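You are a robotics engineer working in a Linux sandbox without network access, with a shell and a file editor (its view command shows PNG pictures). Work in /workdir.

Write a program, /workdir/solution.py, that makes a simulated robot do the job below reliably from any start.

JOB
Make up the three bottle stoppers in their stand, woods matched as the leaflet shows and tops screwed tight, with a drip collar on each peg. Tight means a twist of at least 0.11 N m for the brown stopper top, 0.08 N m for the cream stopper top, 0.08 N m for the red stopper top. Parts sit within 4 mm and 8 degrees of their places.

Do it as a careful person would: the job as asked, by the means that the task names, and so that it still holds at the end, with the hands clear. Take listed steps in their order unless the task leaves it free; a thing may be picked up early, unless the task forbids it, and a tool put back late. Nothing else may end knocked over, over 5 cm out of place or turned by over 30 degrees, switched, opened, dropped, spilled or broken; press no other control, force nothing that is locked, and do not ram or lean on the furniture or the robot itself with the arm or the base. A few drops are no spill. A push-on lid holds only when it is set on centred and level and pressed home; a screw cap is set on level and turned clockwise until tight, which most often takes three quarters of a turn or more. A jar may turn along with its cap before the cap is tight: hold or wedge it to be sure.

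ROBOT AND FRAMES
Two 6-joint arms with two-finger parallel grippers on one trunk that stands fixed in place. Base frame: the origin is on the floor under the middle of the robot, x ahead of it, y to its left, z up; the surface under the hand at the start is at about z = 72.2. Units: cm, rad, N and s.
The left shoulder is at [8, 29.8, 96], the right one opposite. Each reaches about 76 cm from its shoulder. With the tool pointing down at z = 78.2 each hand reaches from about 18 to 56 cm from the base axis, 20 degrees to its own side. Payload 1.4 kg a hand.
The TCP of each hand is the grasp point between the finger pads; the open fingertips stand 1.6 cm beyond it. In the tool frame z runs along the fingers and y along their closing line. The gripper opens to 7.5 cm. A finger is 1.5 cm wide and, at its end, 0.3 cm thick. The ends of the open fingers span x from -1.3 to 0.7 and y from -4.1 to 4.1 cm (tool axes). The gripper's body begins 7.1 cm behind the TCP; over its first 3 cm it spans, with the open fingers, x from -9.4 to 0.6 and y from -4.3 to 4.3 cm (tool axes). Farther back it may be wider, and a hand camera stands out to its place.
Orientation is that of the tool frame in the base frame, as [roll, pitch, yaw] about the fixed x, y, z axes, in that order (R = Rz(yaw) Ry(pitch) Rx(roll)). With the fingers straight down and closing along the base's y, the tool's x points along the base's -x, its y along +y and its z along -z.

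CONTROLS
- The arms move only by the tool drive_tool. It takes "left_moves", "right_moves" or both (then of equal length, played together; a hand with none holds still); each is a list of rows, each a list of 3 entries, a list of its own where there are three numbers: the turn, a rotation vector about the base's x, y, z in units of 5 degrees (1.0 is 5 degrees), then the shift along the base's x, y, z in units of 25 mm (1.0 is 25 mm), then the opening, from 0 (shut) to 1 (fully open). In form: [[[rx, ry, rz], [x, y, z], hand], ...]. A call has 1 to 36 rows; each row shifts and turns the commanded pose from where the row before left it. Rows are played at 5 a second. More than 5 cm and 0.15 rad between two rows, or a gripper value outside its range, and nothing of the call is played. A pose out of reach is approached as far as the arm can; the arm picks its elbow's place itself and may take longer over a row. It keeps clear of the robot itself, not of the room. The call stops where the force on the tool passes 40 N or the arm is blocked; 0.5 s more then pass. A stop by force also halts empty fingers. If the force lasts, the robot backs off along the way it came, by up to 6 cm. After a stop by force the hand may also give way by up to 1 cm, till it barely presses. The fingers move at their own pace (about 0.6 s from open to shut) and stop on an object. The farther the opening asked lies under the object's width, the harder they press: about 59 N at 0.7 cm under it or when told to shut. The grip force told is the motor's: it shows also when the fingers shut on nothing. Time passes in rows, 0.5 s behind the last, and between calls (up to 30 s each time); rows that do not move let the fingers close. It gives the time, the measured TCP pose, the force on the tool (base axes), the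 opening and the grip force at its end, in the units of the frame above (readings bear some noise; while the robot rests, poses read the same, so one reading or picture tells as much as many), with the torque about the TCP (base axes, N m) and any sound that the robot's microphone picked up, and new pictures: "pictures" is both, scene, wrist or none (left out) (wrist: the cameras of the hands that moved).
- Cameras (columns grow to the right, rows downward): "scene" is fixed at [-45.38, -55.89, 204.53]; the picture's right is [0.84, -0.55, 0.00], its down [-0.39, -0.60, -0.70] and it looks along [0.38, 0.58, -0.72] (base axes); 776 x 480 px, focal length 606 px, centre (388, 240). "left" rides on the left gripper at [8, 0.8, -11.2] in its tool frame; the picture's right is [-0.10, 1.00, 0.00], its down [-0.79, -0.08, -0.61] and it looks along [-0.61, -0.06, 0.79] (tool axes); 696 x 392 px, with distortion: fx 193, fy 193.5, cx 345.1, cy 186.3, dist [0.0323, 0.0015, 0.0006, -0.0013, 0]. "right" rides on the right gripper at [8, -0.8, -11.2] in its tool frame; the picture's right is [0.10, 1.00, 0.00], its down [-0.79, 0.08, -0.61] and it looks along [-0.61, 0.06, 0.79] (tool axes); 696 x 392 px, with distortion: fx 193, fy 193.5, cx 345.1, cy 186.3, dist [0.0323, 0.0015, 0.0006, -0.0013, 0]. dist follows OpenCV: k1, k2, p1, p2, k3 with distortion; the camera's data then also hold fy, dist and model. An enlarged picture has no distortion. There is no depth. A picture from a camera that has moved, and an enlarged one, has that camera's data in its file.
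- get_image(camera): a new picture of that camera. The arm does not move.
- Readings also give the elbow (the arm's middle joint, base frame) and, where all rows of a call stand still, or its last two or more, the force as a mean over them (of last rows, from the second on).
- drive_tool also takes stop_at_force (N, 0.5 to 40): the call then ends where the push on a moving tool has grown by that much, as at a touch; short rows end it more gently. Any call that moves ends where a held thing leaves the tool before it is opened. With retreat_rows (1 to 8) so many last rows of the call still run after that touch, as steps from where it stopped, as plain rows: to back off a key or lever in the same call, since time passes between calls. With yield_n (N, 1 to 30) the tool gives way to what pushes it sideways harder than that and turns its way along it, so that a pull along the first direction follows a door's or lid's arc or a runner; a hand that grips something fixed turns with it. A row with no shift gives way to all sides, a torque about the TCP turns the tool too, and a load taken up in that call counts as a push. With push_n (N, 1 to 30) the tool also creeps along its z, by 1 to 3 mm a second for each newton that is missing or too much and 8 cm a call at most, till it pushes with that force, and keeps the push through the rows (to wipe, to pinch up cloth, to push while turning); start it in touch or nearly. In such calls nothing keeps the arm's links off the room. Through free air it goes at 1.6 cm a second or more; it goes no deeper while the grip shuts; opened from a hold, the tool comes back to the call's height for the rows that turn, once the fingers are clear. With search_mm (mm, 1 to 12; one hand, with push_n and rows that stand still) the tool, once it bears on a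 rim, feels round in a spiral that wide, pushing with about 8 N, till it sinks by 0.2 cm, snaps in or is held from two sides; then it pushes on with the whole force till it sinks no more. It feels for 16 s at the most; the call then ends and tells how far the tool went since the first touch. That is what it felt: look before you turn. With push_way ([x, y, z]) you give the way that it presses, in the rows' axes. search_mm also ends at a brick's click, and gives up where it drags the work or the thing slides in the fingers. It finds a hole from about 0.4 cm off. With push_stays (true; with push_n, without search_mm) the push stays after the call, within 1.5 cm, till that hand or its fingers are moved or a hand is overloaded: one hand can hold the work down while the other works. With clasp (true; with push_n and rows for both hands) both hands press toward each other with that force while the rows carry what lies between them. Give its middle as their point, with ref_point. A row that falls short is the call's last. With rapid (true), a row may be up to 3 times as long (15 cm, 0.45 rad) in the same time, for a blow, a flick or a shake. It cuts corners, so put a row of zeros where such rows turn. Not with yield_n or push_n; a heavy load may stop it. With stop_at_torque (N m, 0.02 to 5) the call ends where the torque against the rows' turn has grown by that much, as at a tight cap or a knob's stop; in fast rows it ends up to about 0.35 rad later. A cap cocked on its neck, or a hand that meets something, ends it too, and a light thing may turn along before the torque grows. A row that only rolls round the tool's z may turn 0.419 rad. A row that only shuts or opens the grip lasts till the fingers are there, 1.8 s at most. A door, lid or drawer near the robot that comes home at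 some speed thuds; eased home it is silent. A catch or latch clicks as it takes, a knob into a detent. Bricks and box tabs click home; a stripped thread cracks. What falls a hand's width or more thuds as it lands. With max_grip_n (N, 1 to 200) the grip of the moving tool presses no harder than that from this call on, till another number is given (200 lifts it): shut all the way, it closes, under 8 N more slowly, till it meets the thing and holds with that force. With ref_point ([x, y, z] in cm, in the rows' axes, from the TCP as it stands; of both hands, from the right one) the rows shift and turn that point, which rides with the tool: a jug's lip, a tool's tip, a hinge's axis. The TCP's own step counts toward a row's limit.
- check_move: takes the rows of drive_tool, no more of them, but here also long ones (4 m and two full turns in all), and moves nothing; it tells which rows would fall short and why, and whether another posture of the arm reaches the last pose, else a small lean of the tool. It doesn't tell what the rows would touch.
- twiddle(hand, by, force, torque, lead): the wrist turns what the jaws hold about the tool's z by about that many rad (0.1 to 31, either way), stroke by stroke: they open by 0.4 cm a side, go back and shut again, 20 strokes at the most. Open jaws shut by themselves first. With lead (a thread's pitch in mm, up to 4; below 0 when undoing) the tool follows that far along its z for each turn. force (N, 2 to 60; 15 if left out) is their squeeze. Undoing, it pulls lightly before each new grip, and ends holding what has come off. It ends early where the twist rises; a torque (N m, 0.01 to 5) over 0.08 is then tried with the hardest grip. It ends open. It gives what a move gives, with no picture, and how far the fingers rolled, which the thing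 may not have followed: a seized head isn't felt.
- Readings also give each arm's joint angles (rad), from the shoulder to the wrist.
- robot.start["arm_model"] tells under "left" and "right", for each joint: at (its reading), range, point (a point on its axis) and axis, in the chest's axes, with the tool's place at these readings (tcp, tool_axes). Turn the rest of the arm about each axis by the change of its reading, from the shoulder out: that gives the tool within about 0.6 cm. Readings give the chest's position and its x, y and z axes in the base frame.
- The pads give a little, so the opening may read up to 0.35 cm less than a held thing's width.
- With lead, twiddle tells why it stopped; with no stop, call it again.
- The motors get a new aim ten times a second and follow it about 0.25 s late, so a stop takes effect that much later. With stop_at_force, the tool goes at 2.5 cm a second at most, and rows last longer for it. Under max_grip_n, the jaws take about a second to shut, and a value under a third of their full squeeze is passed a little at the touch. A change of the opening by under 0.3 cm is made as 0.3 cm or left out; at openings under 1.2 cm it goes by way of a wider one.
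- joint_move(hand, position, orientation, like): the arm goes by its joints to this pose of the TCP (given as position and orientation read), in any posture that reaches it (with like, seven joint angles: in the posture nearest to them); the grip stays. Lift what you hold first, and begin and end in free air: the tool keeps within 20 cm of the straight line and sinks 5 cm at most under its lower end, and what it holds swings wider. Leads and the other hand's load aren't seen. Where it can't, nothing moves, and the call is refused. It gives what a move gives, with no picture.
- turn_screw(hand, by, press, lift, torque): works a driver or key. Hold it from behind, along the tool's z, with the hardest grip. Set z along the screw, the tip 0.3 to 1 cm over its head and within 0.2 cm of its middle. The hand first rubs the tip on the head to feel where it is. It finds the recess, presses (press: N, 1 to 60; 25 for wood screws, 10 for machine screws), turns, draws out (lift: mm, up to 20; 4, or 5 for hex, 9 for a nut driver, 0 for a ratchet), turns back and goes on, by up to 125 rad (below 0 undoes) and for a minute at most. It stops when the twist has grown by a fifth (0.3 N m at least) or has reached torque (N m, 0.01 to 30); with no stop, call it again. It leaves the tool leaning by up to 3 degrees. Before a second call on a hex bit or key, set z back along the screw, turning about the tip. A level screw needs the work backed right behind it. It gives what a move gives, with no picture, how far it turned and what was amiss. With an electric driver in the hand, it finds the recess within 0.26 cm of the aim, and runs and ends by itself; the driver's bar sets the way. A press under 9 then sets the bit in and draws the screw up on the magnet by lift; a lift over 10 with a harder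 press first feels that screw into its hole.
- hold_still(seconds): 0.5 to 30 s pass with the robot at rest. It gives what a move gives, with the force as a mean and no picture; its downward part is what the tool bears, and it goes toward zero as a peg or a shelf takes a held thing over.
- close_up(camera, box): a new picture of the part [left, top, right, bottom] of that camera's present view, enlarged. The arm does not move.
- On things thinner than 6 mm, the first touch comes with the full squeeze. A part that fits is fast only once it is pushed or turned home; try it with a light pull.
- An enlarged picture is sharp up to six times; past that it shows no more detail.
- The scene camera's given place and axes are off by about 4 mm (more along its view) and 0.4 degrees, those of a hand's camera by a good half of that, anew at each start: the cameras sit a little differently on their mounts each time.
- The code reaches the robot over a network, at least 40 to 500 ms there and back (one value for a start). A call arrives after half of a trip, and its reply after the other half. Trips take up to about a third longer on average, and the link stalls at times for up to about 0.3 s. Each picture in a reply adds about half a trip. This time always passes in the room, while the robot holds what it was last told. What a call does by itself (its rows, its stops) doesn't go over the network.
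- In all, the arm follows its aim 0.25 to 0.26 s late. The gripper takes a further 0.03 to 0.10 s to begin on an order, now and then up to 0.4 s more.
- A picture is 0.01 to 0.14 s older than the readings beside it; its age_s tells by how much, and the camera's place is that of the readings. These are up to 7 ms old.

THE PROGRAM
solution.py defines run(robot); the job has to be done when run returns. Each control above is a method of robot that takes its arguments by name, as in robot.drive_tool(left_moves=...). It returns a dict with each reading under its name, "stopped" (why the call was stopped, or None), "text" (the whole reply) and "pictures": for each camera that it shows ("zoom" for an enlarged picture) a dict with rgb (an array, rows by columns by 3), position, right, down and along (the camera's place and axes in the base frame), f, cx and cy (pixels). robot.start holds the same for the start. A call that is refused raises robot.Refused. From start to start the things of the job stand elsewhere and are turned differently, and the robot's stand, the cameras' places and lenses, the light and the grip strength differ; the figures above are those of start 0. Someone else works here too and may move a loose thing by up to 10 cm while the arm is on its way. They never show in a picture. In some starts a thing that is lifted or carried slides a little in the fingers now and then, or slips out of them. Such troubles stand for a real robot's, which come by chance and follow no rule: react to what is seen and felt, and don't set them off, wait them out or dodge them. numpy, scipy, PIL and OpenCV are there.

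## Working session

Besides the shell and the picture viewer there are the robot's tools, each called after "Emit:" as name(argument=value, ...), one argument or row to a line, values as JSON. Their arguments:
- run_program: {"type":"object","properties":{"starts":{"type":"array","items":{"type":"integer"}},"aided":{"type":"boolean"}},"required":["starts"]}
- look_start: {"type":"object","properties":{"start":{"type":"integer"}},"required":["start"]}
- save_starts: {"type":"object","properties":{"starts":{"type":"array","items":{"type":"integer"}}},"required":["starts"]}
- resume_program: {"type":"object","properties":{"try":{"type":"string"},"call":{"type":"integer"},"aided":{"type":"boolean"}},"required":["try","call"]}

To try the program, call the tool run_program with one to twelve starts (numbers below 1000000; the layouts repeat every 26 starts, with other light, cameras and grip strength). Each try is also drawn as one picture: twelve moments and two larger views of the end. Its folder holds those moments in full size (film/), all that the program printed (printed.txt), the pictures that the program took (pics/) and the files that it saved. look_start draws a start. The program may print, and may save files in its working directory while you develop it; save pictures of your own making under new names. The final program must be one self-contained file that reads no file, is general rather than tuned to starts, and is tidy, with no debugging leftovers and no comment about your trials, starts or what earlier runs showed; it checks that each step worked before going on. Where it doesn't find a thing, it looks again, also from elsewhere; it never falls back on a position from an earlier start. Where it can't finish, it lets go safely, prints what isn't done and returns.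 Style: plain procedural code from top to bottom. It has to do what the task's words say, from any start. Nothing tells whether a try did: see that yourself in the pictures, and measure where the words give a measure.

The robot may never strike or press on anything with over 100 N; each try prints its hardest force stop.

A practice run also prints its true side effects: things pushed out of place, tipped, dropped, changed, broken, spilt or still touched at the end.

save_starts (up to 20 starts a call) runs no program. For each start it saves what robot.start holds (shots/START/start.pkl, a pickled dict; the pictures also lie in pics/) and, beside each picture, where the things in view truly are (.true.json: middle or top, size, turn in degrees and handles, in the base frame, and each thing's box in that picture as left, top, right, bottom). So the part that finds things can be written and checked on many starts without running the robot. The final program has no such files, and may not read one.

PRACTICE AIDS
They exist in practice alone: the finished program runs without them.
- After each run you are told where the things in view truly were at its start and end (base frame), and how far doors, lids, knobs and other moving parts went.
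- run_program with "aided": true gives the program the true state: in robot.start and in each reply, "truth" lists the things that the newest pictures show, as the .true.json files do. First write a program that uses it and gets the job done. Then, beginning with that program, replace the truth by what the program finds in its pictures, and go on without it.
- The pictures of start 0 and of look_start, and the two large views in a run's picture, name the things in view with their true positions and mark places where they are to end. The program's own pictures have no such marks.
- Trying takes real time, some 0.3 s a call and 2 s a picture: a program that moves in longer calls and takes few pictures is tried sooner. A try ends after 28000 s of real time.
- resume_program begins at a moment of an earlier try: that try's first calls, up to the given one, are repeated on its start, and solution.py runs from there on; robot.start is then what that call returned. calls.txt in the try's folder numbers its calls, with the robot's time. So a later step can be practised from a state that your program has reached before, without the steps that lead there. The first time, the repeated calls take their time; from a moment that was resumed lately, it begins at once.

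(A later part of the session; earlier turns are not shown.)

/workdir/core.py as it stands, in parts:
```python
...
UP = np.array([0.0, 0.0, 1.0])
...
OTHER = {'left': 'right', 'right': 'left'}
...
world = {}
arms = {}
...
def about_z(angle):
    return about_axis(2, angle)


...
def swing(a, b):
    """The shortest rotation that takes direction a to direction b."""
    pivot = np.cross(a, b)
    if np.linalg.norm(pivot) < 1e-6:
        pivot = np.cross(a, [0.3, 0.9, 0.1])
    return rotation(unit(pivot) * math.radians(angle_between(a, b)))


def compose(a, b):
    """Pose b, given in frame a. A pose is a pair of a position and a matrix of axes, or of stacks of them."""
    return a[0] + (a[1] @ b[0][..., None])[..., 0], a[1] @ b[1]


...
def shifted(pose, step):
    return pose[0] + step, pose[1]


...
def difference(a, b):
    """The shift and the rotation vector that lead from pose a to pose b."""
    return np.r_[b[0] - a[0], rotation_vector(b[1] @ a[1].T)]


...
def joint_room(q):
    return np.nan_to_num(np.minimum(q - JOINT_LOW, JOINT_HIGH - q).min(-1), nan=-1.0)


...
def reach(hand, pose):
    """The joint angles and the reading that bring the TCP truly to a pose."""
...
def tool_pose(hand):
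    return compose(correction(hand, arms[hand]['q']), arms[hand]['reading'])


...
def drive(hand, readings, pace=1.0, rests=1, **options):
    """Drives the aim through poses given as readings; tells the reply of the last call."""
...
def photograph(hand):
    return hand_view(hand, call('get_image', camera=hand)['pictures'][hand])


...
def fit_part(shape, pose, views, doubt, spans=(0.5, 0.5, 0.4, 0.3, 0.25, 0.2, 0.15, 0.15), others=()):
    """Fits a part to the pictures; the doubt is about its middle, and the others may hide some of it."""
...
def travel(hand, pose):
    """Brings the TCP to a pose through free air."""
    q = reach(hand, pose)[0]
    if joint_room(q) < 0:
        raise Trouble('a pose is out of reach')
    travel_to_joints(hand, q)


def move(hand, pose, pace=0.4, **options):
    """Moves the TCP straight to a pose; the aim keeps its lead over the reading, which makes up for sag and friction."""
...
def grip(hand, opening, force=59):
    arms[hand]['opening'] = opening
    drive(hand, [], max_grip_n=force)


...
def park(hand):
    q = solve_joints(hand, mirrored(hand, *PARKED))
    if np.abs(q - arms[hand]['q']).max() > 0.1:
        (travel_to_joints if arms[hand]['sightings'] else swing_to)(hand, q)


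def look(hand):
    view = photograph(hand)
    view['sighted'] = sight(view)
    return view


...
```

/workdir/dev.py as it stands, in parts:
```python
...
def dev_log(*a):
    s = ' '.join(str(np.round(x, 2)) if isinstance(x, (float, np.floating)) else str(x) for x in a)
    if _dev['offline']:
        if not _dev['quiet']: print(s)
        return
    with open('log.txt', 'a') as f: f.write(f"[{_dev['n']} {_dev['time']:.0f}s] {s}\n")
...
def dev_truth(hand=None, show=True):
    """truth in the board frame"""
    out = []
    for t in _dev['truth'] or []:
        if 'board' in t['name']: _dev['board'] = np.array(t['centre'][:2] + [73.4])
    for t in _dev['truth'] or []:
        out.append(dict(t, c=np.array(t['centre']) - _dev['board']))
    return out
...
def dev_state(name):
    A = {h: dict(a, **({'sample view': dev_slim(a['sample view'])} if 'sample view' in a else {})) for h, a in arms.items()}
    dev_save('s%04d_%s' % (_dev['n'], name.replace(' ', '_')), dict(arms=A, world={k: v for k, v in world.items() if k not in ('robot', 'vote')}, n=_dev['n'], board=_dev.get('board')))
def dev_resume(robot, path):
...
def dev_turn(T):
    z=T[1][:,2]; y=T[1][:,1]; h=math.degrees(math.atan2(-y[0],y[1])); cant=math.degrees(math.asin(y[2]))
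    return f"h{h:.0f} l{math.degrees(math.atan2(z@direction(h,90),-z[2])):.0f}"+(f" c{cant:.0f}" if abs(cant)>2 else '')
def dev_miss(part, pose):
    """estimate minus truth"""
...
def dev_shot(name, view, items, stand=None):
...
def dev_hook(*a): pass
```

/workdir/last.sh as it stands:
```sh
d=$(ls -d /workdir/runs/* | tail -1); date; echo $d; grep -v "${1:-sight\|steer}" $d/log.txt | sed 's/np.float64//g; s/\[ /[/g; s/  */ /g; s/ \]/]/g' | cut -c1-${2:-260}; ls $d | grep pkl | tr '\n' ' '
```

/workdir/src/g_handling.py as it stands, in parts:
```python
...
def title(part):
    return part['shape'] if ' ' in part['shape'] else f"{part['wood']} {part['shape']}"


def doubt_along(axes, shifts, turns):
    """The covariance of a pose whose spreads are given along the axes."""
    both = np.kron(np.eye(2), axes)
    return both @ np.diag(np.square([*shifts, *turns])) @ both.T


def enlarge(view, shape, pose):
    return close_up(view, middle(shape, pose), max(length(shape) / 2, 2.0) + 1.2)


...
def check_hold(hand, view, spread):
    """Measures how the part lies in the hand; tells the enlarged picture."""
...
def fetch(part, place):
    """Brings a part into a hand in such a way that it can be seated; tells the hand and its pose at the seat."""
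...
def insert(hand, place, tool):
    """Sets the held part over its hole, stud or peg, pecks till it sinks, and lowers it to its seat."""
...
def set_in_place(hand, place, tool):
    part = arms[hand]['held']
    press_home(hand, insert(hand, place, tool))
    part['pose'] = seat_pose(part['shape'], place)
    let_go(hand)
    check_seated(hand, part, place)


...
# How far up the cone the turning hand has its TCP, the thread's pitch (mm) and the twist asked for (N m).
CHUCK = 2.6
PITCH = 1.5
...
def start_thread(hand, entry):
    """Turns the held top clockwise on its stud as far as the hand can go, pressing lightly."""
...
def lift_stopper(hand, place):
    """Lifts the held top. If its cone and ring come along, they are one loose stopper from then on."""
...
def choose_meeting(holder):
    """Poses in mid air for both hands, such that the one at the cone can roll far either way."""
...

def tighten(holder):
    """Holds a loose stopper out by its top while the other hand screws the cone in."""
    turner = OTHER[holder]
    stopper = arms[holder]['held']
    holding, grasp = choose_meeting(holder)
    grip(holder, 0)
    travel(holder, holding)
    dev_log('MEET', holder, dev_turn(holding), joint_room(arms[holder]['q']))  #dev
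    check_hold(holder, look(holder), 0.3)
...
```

```bash
cd /workdir && python - <<'EOF'
import re
s = open('src/g_handling.py').read()
a = s.index('def tighten(holder):')
s = s[:a] + '''def find_cone(holder, views):
    """Measures with the free hand's camera where the stopper is that the other hand holds out."""
    stopper = arms[holder]['held']
    views.append(enlarge(look(OTHER[holder]), stopper['shape'], stopper['pose']))
    pose, share, count = fit_part(stopper['shape'], stopper['pose'], views, doubt_along(np.eye(3), (0.3,) * 3, (0.03,) * 3))
    dev_log('  seen', share, count, difference(stopper['pose'], pose), dev_miss(stopper, pose))  #dev
    dev_shot('meet', views[-1], [(stopper['shape'], pose)])  #dev
    if share > 0.25:
        stopper['pose'] = pose


def chuck_pose(pose, axes, back=0.0):
    """The tool pose, near to these axes, that takes a stopper by its cone from the tip."""
    axis = pose[1][:, 2]
    return pose[0] + (CHUCK - back) * axis, swing(axes[:, 2], axis) @ axes


def roll(hand, grasp, start, end, pace=1.0, **options):
    """Rolls the hand about the axis of a grasp."""
    angles = np.linspace(start, end, int(abs(end - start) / 0.1) + 2)[1:]
    return drive(hand, [reach(hand, (grasp[0], grasp[1] @ about_z(angle)))[1] for angle in angles], pace, rests=0, **options)


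def tighten(holder):
    """Holds a loose stopper out by its top while the other hand screws the cone in."""
    turner = OTHER[holder]
    stopper = arms[holder]['held']
    holding, grasp = choose_meeting(holder)
    grip(holder, 0)
    travel(holder, holding)
    dev_log('MEET', holder, dev_turn(holding), joint_room(arms[holder]['q']))  #dev
    check_hold(holder, look(holder), 0.3)
    stopper['pose'] = compose(tool_pose(holder), arms[holder]['hold'])
    arms[turner]['opening'] = 4.5
    travel(turner, chuck_pose(stopper['pose'], grasp[1], 8))
    views = []
    for back in (2.0, 0.0):
        find_cone(holder, views)
        grasp = chuck_pose(stopper['pose'], grasp[1])
        move(turner, chuck_pose(stopper['pose'], grasp[1], back))
    dev_state('meet')  #dev
    dev_hook(holder, turner, grasp)  #dev
    grip(turner, 4.5)
    move(turner, shifted(tool_pose(turner), -8 * grasp[1][:, 2]))
    park(turner)
    old = stopper['shape']
    stopper.update(shape=old.replace('loose', 'tight'), pose=None)
    arms[holder]['hold'] = compose(arms[holder]['hold'], (0.4 * UP, np.eye(3)))
    check_hold(holder, look(holder), 0.2)
'''
s = s.replace('CHUCK = 2.6', 'CHUCK = 3.0')
open('src/g_handling.py','w').write(s)
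EOF
cat > exp13.py <<'EOF'
def hook(holder, turner, grasp):
    h0 = arms[holder]['reading']
    def rep(tag, reply):
        z = arms[turner]['reading'][1][:, 2]
        d = difference(arms[turner]['reading'], arms[turner]['aim']); T = tool_pose(turner)
        dh = difference(h0, arms[holder]['reading'])
        dev_log(tag, 'q7 %.2f' % arms[turner]['q'][5], 'lagdeg %.2f' % np.degrees(d[3:] @ z), 'tq %.3f %.3f' % (np.dot(reply[turner + '_ft_torque'], z), np.dot(reply[holder + '_ft_torque'], z)),
                'w', arms[turner]['width'], reply[turner + '_gripper_force'], 'off', (T[0] - grasp[0]) @ grasp[1], 'holder', dh[:3], '%.2f' % np.degrees(dh[3:] @ z), 'F', np.array(reply[turner + '_ft_force']) @ grasp[1])
    def gap():
        v = photograph(holder); T = {t['name'].split()[-1]: t for t in dev_truth() if t['c'][2] > 15}
        if 'top' in T and 'cone' in T:
            dev_log('   apart', np.linalg.norm(T['top']['c'] - T['cone']['c']) + 3.95 - 1.85, T['cone']['c'], T['top']['c'], T['cone']['yaw'], T['top']['yaw'])
    gap()
    rep('back', roll(turner, grasp, 0, -1.5))
    for k in range(9):
        arms[turner]['opening'] = 0
        rep('grip', drive(turner, [], max_grip_n=12))
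        for a in (-1.5, -0.5, 0.5):
            rep('  roll%d' % k, roll(turner, grasp, a, a + 1.0))
        gap()
        grip(turner, 4.0)
        rep('back', roll(turner, grasp, 1.5, -1.5))
    dev_shot('strokes', enlarge(look(holder), 'cone', arms[holder]['held']['pose']), [])
    a = -1.5
    for force in (8, 12, 20, 30, 45, 59):
        arms[turner]['opening'] = 0
        rep('grip %d' % force, drive(turner, [], max_grip_n=force))
        for _ in range(5):
            rep('  slow', roll(turner, grasp, a, a + 0.2, 0.4)); a += 0.2
        gap()
        grip(turner, 4.0)
        if a > 1.0: roll(turner, grasp, a, -1.5); a = -1.5
    raise SystemExit
def run(robot):
    globals()['dev_hook'] = hook
    dev_resume(robot, '/workdir/runs/021_start13/s0112_cone.pkl')
    part = [p for p in world['parts'] if title(p) == 'brown ring'][0]
    hand, tool = fetch(part, 'right'); set_in_place(hand, 'right', tool)
    part = [p for p in world['parts'] if title(p) == 'red top'][0]
    hand, tool = fetch(part, 'right')
    for k in range(3):
        start_thread(hand, insert(hand, 'right', tool))
        if lift_stopper(hand, 'right'): break
    else: return
    try: tighten(hand)
    except SystemExit: pass
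EOF
python build.py exp13.py
```

```text
shadows roll in solve_joints
shadows roll in take_readings
shadows roll in choose_meeting
```

Emit:
resume_program(
  try="021_start13",
  call=112,
  aided=true,
)

```text
start 13: the program ran to its end; ended at 431 s after 184 calls; force stops 0; side effects: sp top2 is still touched; picture: runs/026_start13/film.png
truly, at the start (base frame, cm): steel stopper cone middle [41.6, 23.4, 77.3], turned -37.0 degrees; cream spacer ring middle [46.5, 39.2, 74.2], turned -34.0 degrees; steel stopper cone middle [63.3, 39.4, 77.3], turned 112.0 degrees; red spacer ring middle [45.3, 31.9, 74.2], turned -161.0 degrees; steel stopper cone middle [62.4, 30.9, 77.3], turned 127.0 degrees; brown spacer ring middle [36.3, 28.6, 74.2], turned 106.0 degrees; wide drip collar middle [41.9, -1.7, 74.4], turned -120.0 degrees; wide drip collar middle [57.0, -30.9, 74.4], turned -156.0 degrees; brown stopper top middle [37.5, -31.9, 75.1], turned -164.0 degrees; cream stopper top middle [37.8, -23.3, 75.1], turned 76.0 degrees; red stopper top middle [42.0, -15.1, 75.2], turned -74.0 degrees
truly, at the end (base frame, cm): steel stopper cone middle [41.6, 23.4, 77.3], turned -38.0 degrees; cream spacer ring middle [46.5, 39.2, 74.2], turned -34.0 degrees; steel stopper cone middle [63.3, 39.4, 77.3], turned 112.0 degrees; red spacer ring middle [45.3, 31.9, 74.2], turned -161.0 degrees; steel stopper cone middle [41.6, 8.0, 108.4], turned 26.0 degrees; brown spacer ring middle [42.5, 6.1, 108.4], turned 24.0 degrees; wide drip collar middle [41.9, -1.7, 74.4], turned -121.0 degrees; wide drip collar middle [57.0, -30.9, 74.4], turned -156.0 degrees; brown stopper top middle [37.5, -31.9, 75.1], turned -164.0 degrees; cream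 stopper top middle [37.8, -23.3, 75.1], turned 76.0 degrees; red stopper top middle [43.6, 3.7, 108.4], turned -155.0 degrees; walnut stopper stand middle [53.5, 4.0, 76.7], turned -90.0 degrees; stopper parts board middle [47.5, 4.0, 74.8], turned -90.0 degrees
```

```bash
cd /workdir && sh last.sh | sed -n '/stroke/,$p'
```

```text
[164 197s] stroke 70 [0.09 -0.06 -0.87]
[168 200s] LIFTED? [(0.6129174685725141), (0.42173711794253044)] err [0.19 -0.06 -0.08] tilt 0.5/1
[168 200s] meeting [44. 10. 110. -60. 90.] 0.44 0.5
[170 205s] MEET right h-65 l-68 c40 0.44
[172 205s] hold loose red stopper 0.56 198 slid [0.06 0.01 -0.01] [-0.04 0.92 0.02] err [0.01 -0.17 0.02] tilt 91.3/91 ray [0.03 0.89 -0.45]
[175 210s] seen 0.52 218 [-0.04 0.73 -0.18 0. 0. 0.] err [-0.02 0.56 -0.17] tilt 91.4/91
[178 212s] seen 0.47 424 [-0. 0.03 -0.02 -0. -0. -0.] err [-0.03 0.6 -0.19] tilt 91.3/91
[180 214s] apart 7.11 [-6.1 4.1 35.] [-3.9 -0.4 35.] 26.0 -154.0
[181 217s] back q7 1.51 lagdeg -0.10 tq -0.046 -0.006 w 4.48 0.1 off [-0.1 0.07 -0.01] holder [0. 0. 0.] 0.06 F [-1.52 -0.61 0.77]
[182 219s] grip q7 1.51 lagdeg 0.13 tq -0.010 -0.019 w 2.4 14.8 off [0.11 0.08 -0.04] holder [0.01 0.01 -0.04] 0.02 F [0.29 -0.36 0.28]
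[183 221s] roll0 q7 0.52 lagdeg 0.59 tq -0.152 -0.020 w 2.4 13.4 off [0.11 0.05 -0.03] holder [0. 0.04 -0.05] 0.11 F [-1.72 2.04 1.52]
[184 224s] roll0 q7 -0.48 lagdeg 0.47 tq -0.062 -0.007 w 2.4 14.6 off [0.05 0.08 0.01] holder [0.01 0.04 -0.03] 0.02 F [-0.33 1.71 1.95]
[185 226s] roll0 q7 -1.47 lagdeg 0.23 tq -0.145 -0.024 w 2.4 14.5 off [-0.05 0.01 -0.05] holder [-0.05 0.11 0.04] 0.05 F [-2.61 -0.02 0.48]
[186 226s] apart 7.11 [-6.2 4.2 35.1] [-4. -0.3 35.] -154.0 -154.0
[188 232s] back q7 1.51 lagdeg -0.34 tq -0.007 0.011 w 4.02 0.1 off [-0.08 -0.04 -0.04] holder [-0.04 0.09 0.04] 0.05 F [-2.3 0.43 0.03]
[189 234s] grip q7 1.51 lagdeg -0.16 tq -0.003 -0.020 w 2.43 12.3 off [0.03 -0.04 0.02] holder [-0.04 0.09 0.04] 0.05 F [-0.59 0.18 -0.15]
[190 237s] roll1 q7 0.52 lagdeg 0.43 tq -0.040 -0.008 w 2.43 12.8 off [0.15 -0.07 -0.01] holder [-0.05 0.14 0.01] 0.12 F [-0.28 -3. -2.05]
[191 239s] roll1 q7 -0.48 lagdeg 0.41 tq -0.066 0.036 w 2.43 13.1 off [0.08 0.02 0.05] holder [-0.06 0.14 0.04] 0.01 F [-2.71 2. 1.14]
[192 242s] roll1 q7 -1.47 lagdeg 0.12 tq -0.030 0.005 w 2.43 13.0 off [-0.11 0.08 -0.03] holder [-0.15 0.2 0.07] 0.10 F [-0.31 1.66 1.15]
[193 242s] apart 7.02 [-6.3 4.2 35.1] [-4.1 -0.2 35.] 26.0 -154.0
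[195 248s] back q7 1.51 lagdeg -0.10 tq -0.027 -0.007 w 4.02 0.0 off [-0.12 0.04 0.] holder [-0.13 0.17 0.08] 0.10 F [-1.12 -1.02 0.25]
[196 250s] grip q7 1.51 lagdeg 0.01 tq -0.017 0.003 w 2.43 11.1 off [-0. 0.05 0.02] holder [-0.12 0.16 0.07] 0.10 F [0.59 -0.5 0.33]
[197 252s] roll2 q7 0.52 lagdeg 0.38 tq -0.027 0.014 w 2.43 11.0 off [0.05 0.09 0.11] holder [-0.08 0.14 0.] 0.02 F [-0.21 1.48 1.06]
[198 254s] roll2 q7 -0.47 lagdeg 0.62 tq -0.065 -0.019 w 2.43 11.6 off [-0.02 0.01 0.11] holder [-0.1 0.16 0.01] 0.09 F [0.38 1.08 1.44]
[199 257s] roll2 q7 -1.47 lagdeg 0.34 tq -0.085 -0.028 w 2.43 11.3 off [-0.04 0.02 0.] holder [-0.19 0.25 0.07] 0.10 F [-3.91 -0.85 0.14]
[200 257s] apart 7.02 [-6.3 4.2 35.1] [-4.1 -0.2 35.] -154.0 -154.0
[202 263s] back q7 1.51 lagdeg 0.01 tq 0.099 -0.006 w 4.02 0.1 off [-0.01 -0.04 0.05] holder [-0.16 0.21 0.07] 0.10 F [0.24 -3.46 -3.38]
[203 265s] grip q7 1.51 lagdeg -0.11 tq -0.049 -0.010 w 2.4 13.7 off [0.02 0.01 0.] holder [-0.14 0.21 0.05] 0.05 F [-1.09 0.68 -0.03]
[204 268s] roll3 q7 0.53 lagdeg 0.67 tq -0.070 -0.010 w 2.4 13.8 off [0.08 0.04 0.07] holder [-0.09 0.18 0.01] 0.09 F [-0.51 2.02 1.32]
[205 270s] roll3 q7 -0.48 lagdeg 0.42 tq -0.120 -0.003 w 2.4 14.0 off [0.05 0.12 0.07] holder [-0.09 0.18 0.02] 0.09 F [-1.62 -0.79 0.46]
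[206 272s] roll3 q7 -1.47 lagdeg 0.47 tq -0.145 -0.012 w 2.4 13.9 off [-0.1 -0.01 -0.] holder [-0.19 0.22 0.12] 0.06 F [-3.51 -0.14 0.5]
[207 272s] apart 7.02 [-6.3 4.2 35.1] [-4.1 -0.2 35.1] 26.0 -154.0
[209 279s] back q7 1.51 lagdeg -0.10 tq 0.012 0.006 w 4.02 0.0 off [0.07 -0.05 0.1] holder [-0.16 0.18 0.13] 0.07 F [-2.63 0.61 1.46]
[210 281s] grip q7 1.51 lagdeg 0.07 tq -0.007 -0.012 w 2.43 14.7 off [0.04 -0.03 0.08] holder [-0.14 0.17 0.05] 0.10 F [-1.93 -0.38 1.21]
[211 283s] roll4 q7 0.52 lagdeg 0.09 tq -0.021 -0.036 w 2.43 14.5 off [0.09 0.02 0.05] holder [-0.19 0.23 0.04] 0.09 F [-0.23 2.11 2.27]
[212 285s] roll4 q7 -0.47 lagdeg 0.41 tq 0.004 0.001 w 2.43 15.0 off [0.04 0.1 0.06] holder [-0.19 0.22 0.06] 0.05 F [-0.43 -0.53 1.07]
[213 288s] roll4 q7 -1.46 lagdeg 0.35 tq -0.095 -0.002 w 2.43 14.9 off [-0.11 0.1 -0.] holder [-0.25 0.26 0.11] 0.06 F [-1.11 -3.66 -1.4]
[214 288s] apart 6.89 [-6.3 4.2 35.1] [-4.2 -0.1 35.1] -154.0 -154.0
[216 294s] back q7 1.51 lagdeg -0.15 tq 0.035 -0.020 w 4.02 0.1 off [0.06 0.03 0.06] holder [-0.16 0.18 0.13] 0.06 F [1.18 2.32 1.85]
[217 296s] grip q7 1.51 lagdeg -0.21 tq -0.001 0.004 w 2.43 11.0 off [0.04 0.05 0.09] holder [-0.14 0.17 0.1] 0.11 F [-0.21 0.27 0.58]
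[218 298s] roll5 q7 0.52 lagdeg 0.27 tq -0.079 0.018 w 2.43 11.7 off [0.01 0.1 0.08] holder [-0.15 0.22 0.05] 0.09 F [-0.42 1.22 1.6]
[219 301s] roll5 q7 -0.47 lagdeg 0.37 tq -0.098 -0.000 w 2.43 11.5 off [-0.03 0.01 0.1] holder [-0.19 0.26 0.05] 0.09 F [-0.44 1.67 2.49]
[220 303s] roll5 q7 -1.47 lagdeg 0.33 tq -0.045 0.016 w 2.43 11.4 off [-0.05 0.05 0.08] holder [-0.2 0.26 0.07] 0.10 F [0.21 1.34 -0.]
[221 303s] apart 6.75 [-6.2 4.1 35.1] [-4.2 -0.1 35.] 26.0 -154.0
[223 309s] back q7 1.51 lagdeg -0.11 tq 0.014 -0.006 w 4.02 0.0 off [0.1 -0.07 -0.02] holder [-0.14 0.2 0.08] 0.10 F [0.81 -3.37 -1.76]
[224 311s] grip q7 1.51 lagdeg -0.10 tq -0.033 0.034 w 2.4 14.0 off [0.14 -0.08 -0.] holder [-0.11 0.19 0.] 0.11 F [-0.71 0.37 0.61]
[225 314s] roll6 q7 0.51 lagdeg 0.24 tq -0.061 -0.024 w 2.4 14.8 off [0.17 -0.06 0.09] holder [-0.12 0.19 0.02] 0.04 F [-1.5 3.82 1.74]
[226 317s] roll6 q7 -0.46 lagdeg 1.23 tq -0.138 0.096 w 2.43 9.0 off [0.22 0.11 0.06] holder [-0.1 0.2 0.02] 0.87 F [-0.8 1.35 0.65]
[227 319s] roll6 q7 -1.46 lagdeg 0.73 tq -0.099 0.078 w 2.43 10.4 off [0.01 -0.18 0.02] holder [-0.1 0.2 0.03] 0.87 F [0.1 0.31 0.05]
[228 319s] apart 6.75 [-6.1 4. 35.] [-4.1 -0.2 35.] 26.0 -154.0
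[230 325s] back q7 1.51 lagdeg 0.13 tq 0.072 0.076 w 4.02 0.0 off [0.12 0.05 0.05] holder [-0.08 0.14 0.03] 0.83 F [-0.02 1.39 1.47]
[231 327s] grip q7 1.51 lagdeg -0.11 tq -0.018 0.050 w 2.4 14.5 off [0.11 0.01 0.06] holder [-0.08 0.14 0.02] 0.83 F [-0.43 -0.57 0.93]
[232 330s] roll7 q7 0.53 lagdeg 1.56 tq -0.121 0.070 w 2.43 11.0 off [0.34 -0.06 0.04] holder [-0.09 0.16 0.02] 1.02 F [-0.13 1.17 1.69]
[233 332s] roll7 q7 -0.46 lagdeg 1.35 tq -0.056 0.058 w 2.43 10.4 off [0.34 0.13 0.02] holder [-0.1 0.14 0.06] 0.98 F [-0.3 -0.04 -0.14]
[234 334s] roll7 q7 -1.46 lagdeg 0.64 tq -0.097 0.094 w 2.43 11.2 off [0. 0.07 0.06] holder [-0.09 0.13 0.06] 1.07 F [-0.01 -0.67 0.]
[235 334s] apart 6.89 [-6.1 4. 35.] [-4. -0.3 35.] 26.0 -154.0
[237 341s] back q7 1.50 lagdeg -0.11 tq 0.098 0.069 w 4.02 0.2 off [0.13 0.02 0.02] holder [-0.06 0.13 0.08] 0.94 F [0.79 2.5 1.71]
[238 343s] grip q7 1.51 lagdeg -0.11 tq -0.016 0.068 w 2.4 10.1 off [0.15 0.02 0.04] holder [-0.02 0.12 0.02] 0.82 F [-0.83 -0.66 0.88]
[239 345s] roll8 q7 0.53 lagdeg 1.76 tq -0.114 0.080 w 2.43 12.6 off [0.5 -0.11 0.08] holder [0. 0.13 0.04] 1.15 F [0.41 -0.81 -0.61]
[240 347s] roll8 q7 -0.46 lagdeg 0.88 tq -0.149 0.069 w 2.43 10.7 off [0.29 0.14 0.02] holder [-0.07 0.15 0.1] 1.10 F [-3.2 2.99 1.39]
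[241 350s] roll8 q7 -1.46 lagdeg 0.54 tq -0.049 0.128 w 2.43 11.5 off [0.03 0.25 -0.06] holder [-0.08 0.15 0.09] 1.19 F [-0.9 -0.39 -0.11]
[242 350s] apart 6.89 [-6.1 4. 35.] [-4. -0.3 35.] 26.0 -154.0
[244 356s] back q7 1.51 lagdeg 0.13 tq 0.086 0.096 w 4.02 0.0 off [0.16 0.07 0.05] holder [-0.05 0.13 0.11] 0.98 F [-0.21 2.6 1.73]
[247 359s] grip 8 q7 1.50 lagdeg -0.11 tq 0.035 0.122 w 2.43 7.4 off [0.11 0.07 0.04] holder [-0.02 0.12 0.05] 0.82 F [0.88 -0.23 0.69]
[248 361s] slow q7 1.33 lagdeg 0.87 tq -0.128 0.095 w 2.46 8.2 off [0.1 0.13 0.09] holder [-0.02 0.12 0.05] 0.95 F [-1.62 -0.92 0.5]
[249 362s] slow q7 1.12 lagdeg 0.69 tq -0.125 0.053 w 2.43 7.8 off [0.1 0.04 0.08] holder [-0.03 0.12 0.02] 0.95 F [-0.7 1.49 0.83]
[250 364s] slow q7 0.93 lagdeg 0.97 tq -0.075 0.037 w 2.43 8.2 off [0.13 0.01 0.05] holder [-0.04 0.13 0.02] 0.95 F [-0.22 0.95 1.47]
[251 365s] slow q7 0.72 lagdeg 0.61 tq -0.024 0.070 w 2.43 7.3 off [0.23 -0.07 0.12] holder [-0.03 0.12 0.03] 0.83 F [0.14 -1.8 -2.67]
[252 367s] slow q7 0.52 lagdeg 0.94 tq -0.118 0.060 w 2.43 8.7 off [0.24 0.01 0.04] holder [-0.03 0.11 0.03] 0.83 F [-0.19 1.43 0.26]
[253 367s] apart 6.84 [-6. 4. 34.9] [-4. -0.3 35.] 26.0 -154.0
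[255 370s] grip 12 q7 0.51 lagdeg 0.37 tq -0.045 0.068 w 2.43 10.2 off [0.28 0.04 0.01] holder [0. 0.1 0.01] 0.85 F [0.59 0.98 0.73]
[256 372s] slow q7 0.33 lagdeg 0.96 tq -0.143 0.056 w 2.43 9.1 off [0.33 0.04 0.1] holder [0. 0.1 0.01] 0.86 F [-1.77 1.4 -0.81]
[257 373s] slow q7 0.13 lagdeg 1.61 tq -0.168 0.088 w 2.43 9.9 off [0.49 0.02 0.07] holder [-0.01 0.11 0.02] 0.91 F [-2.08 1.63 -0.15]
[258 374s] slow q7 -0.07 lagdeg 1.17 tq -0.058 0.046 w 2.43 9.5 off [0.28 0.07 0.08] holder [-0.01 0.09 0.04] 0.92 F [0.49 0.49 0.59]
[259 376s] slow q7 -0.27 lagdeg 1.02 tq -0.139 0.075 w 2.43 9.7 off [0.4 0.11 0.03] holder [-0.03 0.11 0.05] 0.97 F [-2.21 1.86 1.42]
[260 378s] slow q7 -0.47 lagdeg 0.85 tq -0.080 0.049 w 2.43 9.4 off [0.33 0.19 0.02] holder [-0.04 0.12 0.05] 0.97 F [0.49 2.1 1.17]
[261 378s] apart 6.84 [-6. 4. 35.] [-4. -0.3 35.] 26.0 -154.0
[263 381s] grip 20 q7 -0.47 lagdeg 0.11 tq -0.022 0.115 w 2.4 15.9 off [0.15 0.11 0.05] holder [-0.04 0.1 0.04] 0.90 F [-0.4 0.05 -0.1]
[264 382s] slow q7 -0.65 lagdeg 1.47 tq -0.279 0.125 w 2.4 17.1 off [0.23 0.22 0.07] holder [-0.02 0.1 0.05] 1.26 F [-1.3 1.09 0.28]
[265 384s] slow q7 -0.87 lagdeg 0.66 tq -0.121 0.152 w 2.4 17.1 off [0.21 0.22 0.02] holder [-0.06 0.14 0.05] 1.31 F [-0.09 2.6 0.61]
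[266 386s] slow q7 -1.05 lagdeg 1.18 tq -0.199 0.121 w 2.4 17.2 off [0.21 0.25 0.02] holder [-0.06 0.13 0.05] 1.36 F [-1.6 1.14 0.63]
[267 387s] slow q7 -1.26 lagdeg 0.89 tq -0.135 0.150 w 2.4 16.7 off [0.12 0.25 -0.01] holder [-0.08 0.16 0.06] 1.35 F [-1.88 0.55 -0.45]
[268 389s] slow q7 -1.45 lagdeg 0.77 tq -0.193 0.139 w 2.4 17.9 off [0.08 0.26 0.02] holder [-0.07 0.14 0.06] 1.35 F [-0.37 3.31 0.29]
[269 389s] apart 6.84 [-6. 4. 35.] [-4. -0.3 35.] 26.0 -154.0
[272 397s] grip 30 q7 1.51 lagdeg 0.01 tq -0.040 0.079 w 2.4 29.0 off [0.21 -0.03 0.07] holder [-0.02 0.15 0.03] 0.94 F [-0.12 -0.35 0.71]
[273 398s] slow q7 1.35 lagdeg 2.08 tq -0.340 0.124 w 2.38 29.0 off [0.18 0.01 0.12] holder [-0.01 0.16 0.04] 1.49 F [-1.22 4.63 2.81]
[274 400s] slow q7 1.14 lagdeg 1.89 tq -0.221 0.198 w 2.4 29.8 off [0.25 0.03 0.05] holder [0.01 0.18 0.05] 1.89 F [0.09 0.27 0.58]
[275 402s] slow q7 0.94 lagdeg 1.65 tq -0.192 0.188 w 2.38 28.2 off [0.25 0.04 0.11] holder [0.01 0.18 0.05] 1.89 F [-0.81 0.55 0.47]
[276 403s] slow q7 0.74 lagdeg 2.00 tq -0.370 0.251 w 2.4 30.2 off [0.33 0.01 0.05] holder [-0.01 0.18 0.06] 2.14 F [-0.42 -2.37 -0.4]
[277 404s] slow q7 0.54 lagdeg 1.60 tq -0.273 0.220 w 2.38 29.0 off [0.25 -0.05 0.09] holder [-0.02 0.17 0.08] 2.09 F [-3.71 1.11 0.67]
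[278 404s] apart 6.8 [-6. 4. 34.9] [-3.9 -0.2 35.] 27.0 -154.0
[280 407s] grip 45 q7 0.51 lagdeg 0.15 tq 0.000 0.121 w 2.38 40.8 off [0.33 0.01 0.05] holder [0.01 0.17 0.1] 1.27 F [-0.21 -0.04 0.53]
[281 409s] slow q7 0.36 lagdeg 2.82 tq -0.383 0.253 w 2.38 41.2 off [0.38 0.01 0.12] holder [0.07 0.14 0.09] 2.97 F [-1.41 1.23 0.9]
[282 410s] slow q7 0.14 lagdeg 1.29 tq -0.291 0.294 w 2.38 40.0 off [0.28 0.1 0.13] holder [0.05 0.13 0.13] 2.89 F [-2.77 1.95 -0.57]
[283 412s] slow q7 -0.04 lagdeg 2.48 tq -0.386 0.262 w 2.38 41.1 off [0.33 0.04 0.14] holder [0.04 0.12 0.1] 3.38 F [-1.7 1.81 0.62]
[284 413s] slow q7 -0.26 lagdeg 1.01 tq -0.177 0.318 w 2.38 41.4 off [0.26 0.12 0.15] holder [0.05 0.12 0.12] 3.14 F [-0.18 4.21 0.96]
[285 415s] slow q7 -0.44 lagdeg 2.45 tq -0.350 0.311 w 2.35 39.8 off [0.21 0.14 0.05] holder [0.03 0.18 0.13] 3.33 F [0.2 1.88 0.71]
[286 415s] apart 6.8 [-6. 4. 35.] [-3.9 -0.2 35.] 28.0 -153.0
[288 417s] grip 59 q7 -0.47 lagdeg 0.09 tq -0.050 0.117 w 2.35 58.9 off [0.19 0.16 0.06] holder [-0.01 0.17 0.11] 1.37 F [-0.78 1.12 -0.47]
[289 418s] slow q7 -0.65 lagdeg 1.53 tq -0.257 0.304 w 2.35 59.0 off [0.22 0.21 0.07] holder [0.06 0.17 0.11] 2.98 F [-0.01 2.42 1.42]
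[290 420s] slow q7 -0.82 lagdeg 2.67 tq -0.451 0.347 w 2.35 59.1 off [0.16 0.29 0.11] holder [0.12 0.17 0.13] 3.73 F [-1.5 0.42 0.28]
[291 422s] slow q7 -1.01 lagdeg 2.85 tq -0.505 0.476 w 2.35 58.6 off [0.21 0.28 0.09] holder [0.12 0.19 0.13] 4.70 F [-2.11 2.35 1.55]
[292 423s] slow q7 -1.24 lagdeg 1.52 tq -0.334 0.349 w 2.35 58.9 off [0.11 0.25 0.05] holder [0.1 0.21 0.15] 3.63 F [-3.91 0.8 0.84]
[293 424s] slow q7 -1.42 lagdeg 2.78 tq -0.567 0.536 w 2.35 59.3 off [0.06 0.39 0.15] holder [0.17 0.17 0.18] 4.54 F [-1.72 0.56 1.12]
[294 424s] apart 6.75 [-5.8 4. 35.] [-3.8 -0.2 35.1] 29.0 -153.0
s0179_meet.pkl 
```

```bash
cd /workdir
cat t9.py; cat lay.py; cat build.py; cat mont.py
```

```text
# offline: plan the whole job on cached layouts
from core import *
from core import _dev
import pickle,glob,sys,time
from multiprocessing import Pool
def describe(T):
    z=T[1][:,2]; y=T[1][:,1]; h=math.degrees(math.atan2(-y[0],y[1])); cant=math.degrees(math.asin(y[2]))
    return f"h{h:.0f} l{math.degrees(math.atan2(z@direction(h,90),-z[2])):.0f}"+(f" c{cant:.0f}" if abs(cant)>2 else '')
def load(st):
    dev_offline(0); _dev['quiet']=True
    d=pickle.load(open(f'lays/{st}.pkl','rb')); arms.update(d['arms']); world.update(parts=d['parts'],leaflet=d['leaflet'])
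def one(st):
    load(st); out=f"{st} B{-arms['left']['errors'][0,:2]}"; t0=time.time()
    steps=[('cone','steel',y,0.4) for y in HOLES.values()][::-1]+[('ring',WOODS[k][0],HOLES[k],5.6) for k in HOLES][::-1]+[(WOODS[k][1]+' top',WOODS[k][1],HOLES[k],7.3) for k in HOLES]+[('collar','red',y,4.2) for y in PEGS.values()]
    for shape,wood,y,z in steps:
        seat=on_stand(y,z); P=[p for p in world['parts'] if (p['shape'],p['wood'])==(shape,wood) and p['seat'] is None and p['pose'] is not None]
        if not P: out+=f' | {shape} missing'; continue
        way,part=min([(plan(p,seat),p) for p in P],key=lambda w:w[0]['cost'])
        s=f" | {wood[0]}{shape.split()[-1][:3]} {way['cost']:.1f}"; first=way['cost']
        for k in range(4):
            if not np.isfinite(way['cost']): s+=f" at {middle(shape,part['pose'])} ax{part['pose'][1][:,2]}"; break
            hand=way['hand']; hold=compose(inverse(way['pose']),part['pose'])
            if shape in REVERSIBLE and hold[1][2,2]>0: hold=compose(hold,(length(shape)*UP,about_x(math.pi)))
            poses=holding_poses(hold,shifted(seat,0.4*UP)); c=seat_costs(hand,shape,poses,way['opening']-.7,[part]); i=c.argmin()
            b=best_station(hand,part,hold,way['stations'])
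            d=f" {hand[0].upper()}[{describe(way['pose'])}"
            if c[i]<=b[0] and np.isfinite(c[i]): s+=(d+f">{describe((poses[0][i],poses[1][i]))}]" if first>2 or '-v' in sys.argv else hand[0].upper()); break
            if b[1] is None: s+=d+' STUCK'; break
            s+=d+f">{describe(b[2])} @{b[1][0][:2].round()}]"; part['pose']=b[1]
            if 0<angle_between(b[1][1][:,2],UP)<45: part['pose']=(b[1][0]*(1,1,0),np.eye(3))
            way=plan(part,seat)
        part['pose']=seat; part['seat']=(y,z); out+=s
    return out+f' ({time.time()-t0:.0f}s)'
if __name__=='__main__':
    S=[int(a) for a in sys.argv[1:] if a[0]!='-'] or sorted(int(f[5:-4]) for f in glob.glob('lays/*.pkl'))
    for r in Pool(2).imap(one,S): print(r,flush=True)
from truth0 import *
import pickle,glob
def full(st):
    T={ (t['name'],tuple(t['centre'])):t for t in truth(st)}
    for f in glob.glob(f'runs/*_start{st}/survey.pkl'):
        if '007' in f: continue
        for t in pickle.load(open(f,'rb'))['truth']:
            if not any(k[0]==t['name'] and np.linalg.norm(np.array(k[1])-t['centre'])<2.2 for k in T): T[t['name'],tuple(t['centre'])]=t
    return list(T.values())
if __name__=='__main__':
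  for st in range(26):
    T=full(st); b=board_of(T)
    if b is None or st<13: print(st,len(T)); continue
    s=f'{st} B{b[0]:.1f},{b[1]:.0f} '
    for t in sorted(T,key=lambda t:(t['name'].split()[-1],t['name'])):
        n=t['name'].split(); c=np.array(t['centre'])-b
        if n[-1] in('board','stand'): continue
        k={'cone':'C','ring':n[0][0]+'R','top':n[0][0]+'T','collar':'O','leaflet':'L'}.get(n[-1],t['name'])
        s+=f"{k}({c[0]:.0f},{c[1]:.0f}"+(f",z{c[2]:.1f},t{t['tilt']}" if t['tilt'] and k not in('bT','cT') else '')+(f",y{t['yaw']:.0f}" if k=='L' else '')+') '
    print(s)
import sys, glob, re
final = '--final' in sys.argv
extra = [a for a in sys.argv[1:] if not a.startswith('--')]
text = '\n\n'.join(open(f).read().rstrip('\n') + '\n' for f in sorted(glob.glob('src/*.py')))
if final:
    text = ''.join(l for l in text.splitlines(True) if not l.rstrip().endswith('#dev'))
    text = re.sub(r'\n{4,}', '\n\n\n', text)
else:
    text += '\n\n' + open('dev.py').read()
open('core.py', 'w').write(text)
for f in extra:
    text += '\n\n' + open(f).read()
open('solution.py', 'w').write(text)
compile(text, 'solution.py', 'exec')
import ast, builtins, symtable, collections
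names = collections.Counter(n.name for n in ast.parse(text).body if isinstance(n, ast.FunctionDef))
for n, c in names.items():
    if c > 1: print('DUPLICATE', n)
top = symtable.symtable(text, 's', 'exec')
known = {s.get_name() for s in top.get_symbols() if s.is_assigned() or s.is_imported() or s.is_namespace()} | set(dir(builtins))
used = set()
def walk(t):
    for s in t.get_symbols():
        if s.is_global() and s.is_referenced():
            used.add(s.get_name())
            if s.get_name() not in known: print('UNDEFINED', s.get_name(), 'in', t.get_name())
        if t is not top and s.is_local() and s.get_name() in names and not t.get_name().startswith('dev'): print('shadows', s.get_name(), 'in', t.get_name())
    for c in t.get_children(): walk(c)
walk(top)
if final: print('unused', sorted(n for n in known - set(dir(builtins)) - used if n != 'run'))
import sys,cv2,glob,numpy as np
# mont.py dir cols scale names...
d=sys.argv[1]; cols=int(sys.argv[2]); sc=float(sys.argv[3])
ims=[]
for n in sys.argv[4:]:
    for f in sorted(glob.glob(f'{d}/{n}*.[pj][np]g')):
        im=cv2.resize(cv2.imread(f),(int(696*sc),int(392*sc)),interpolation=cv2.INTER_AREA); cv2.putText(im,f.split('/')[-1][:-4],(3,12),0,0.45,(255,0,255)); ims.append(im)
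while len(ims)%cols: ims.append(ims[0]*0)
cv2.imwrite('/workdir/v/m.png',np.vstack([np.hstack(ims[i:i+cols]) for i in range(0,len(ims),cols)]))
```

```bash
cd /workdir && python mont.py runs/026_start13 2 0.7 z0168 z0175 z0178 z024; ls runs/026_start13 | grep z0 | tr '\n' ' '
```

```text
z0115_confirm.jpg z0122_hold.jpg z0125_hold.jpg z0126_entry.jpg z0129_hold.jpg z0130_entry.jpg z0140_seated.jpg z0144_confirm.jpg z0151_hold.jpg z0154_hold.jpg z0155_entry.jpg z0158_hold.jpg z0159_entry.jpg z0168_lifted.jpg z0172_hold.jpg z0175_meet.jpg z0178_meet.jpg z0246_strokes.jpg 
```

View /workdir/v/m.png

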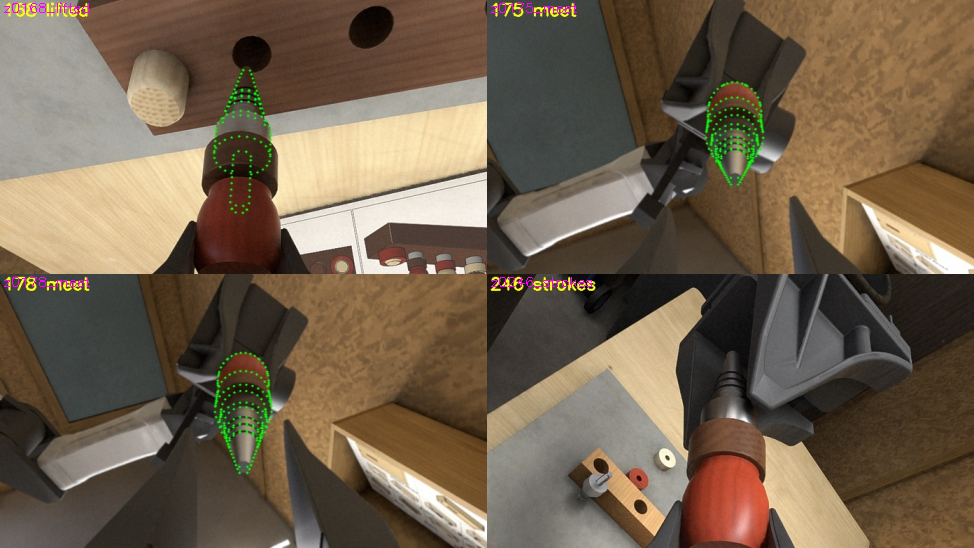

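```bash
cd /workdir && ls runs/026_start13/pics | tail -32 | tr '\n' ' '; python - <<'EOF'
import cv2,glob,numpy as np
a=cv2.imread('runs/026_start13/z0178_meet.jpg')[90:320,260:440]
b=cv2.imread('runs/026_start13/z0175_meet.jpg')[70:300,260:440]
c=cv2.imread('runs/026_start13/z0246_strokes.jpg')[70:300,260:440]
cv2.imwrite('v/m.png',cv2.resize(np.hstack([b,a,c]),None,fx=2.4,fy=2.4,interpolation=cv2.INTER_CUBIC))
EOF
```

```text
223_right.json 223_right.png 231_right.json 231_right.png 239_right.json 239_right.png 247_right.json 247_right.png 255_right.json 255_right.png 263_right.json 263_right.png 271_right.json 271_right.png 279_right.json 279_right.png 282_right.json 282_right.png 283_zoom.json 283_zoom.png 291_right.json 291_right.png 299_right.json 299_right.png 308_right.json 308_right.png 317_right.json 317_right.png 326_right.json 326_right.png 334_right.json 334_right.png 
```

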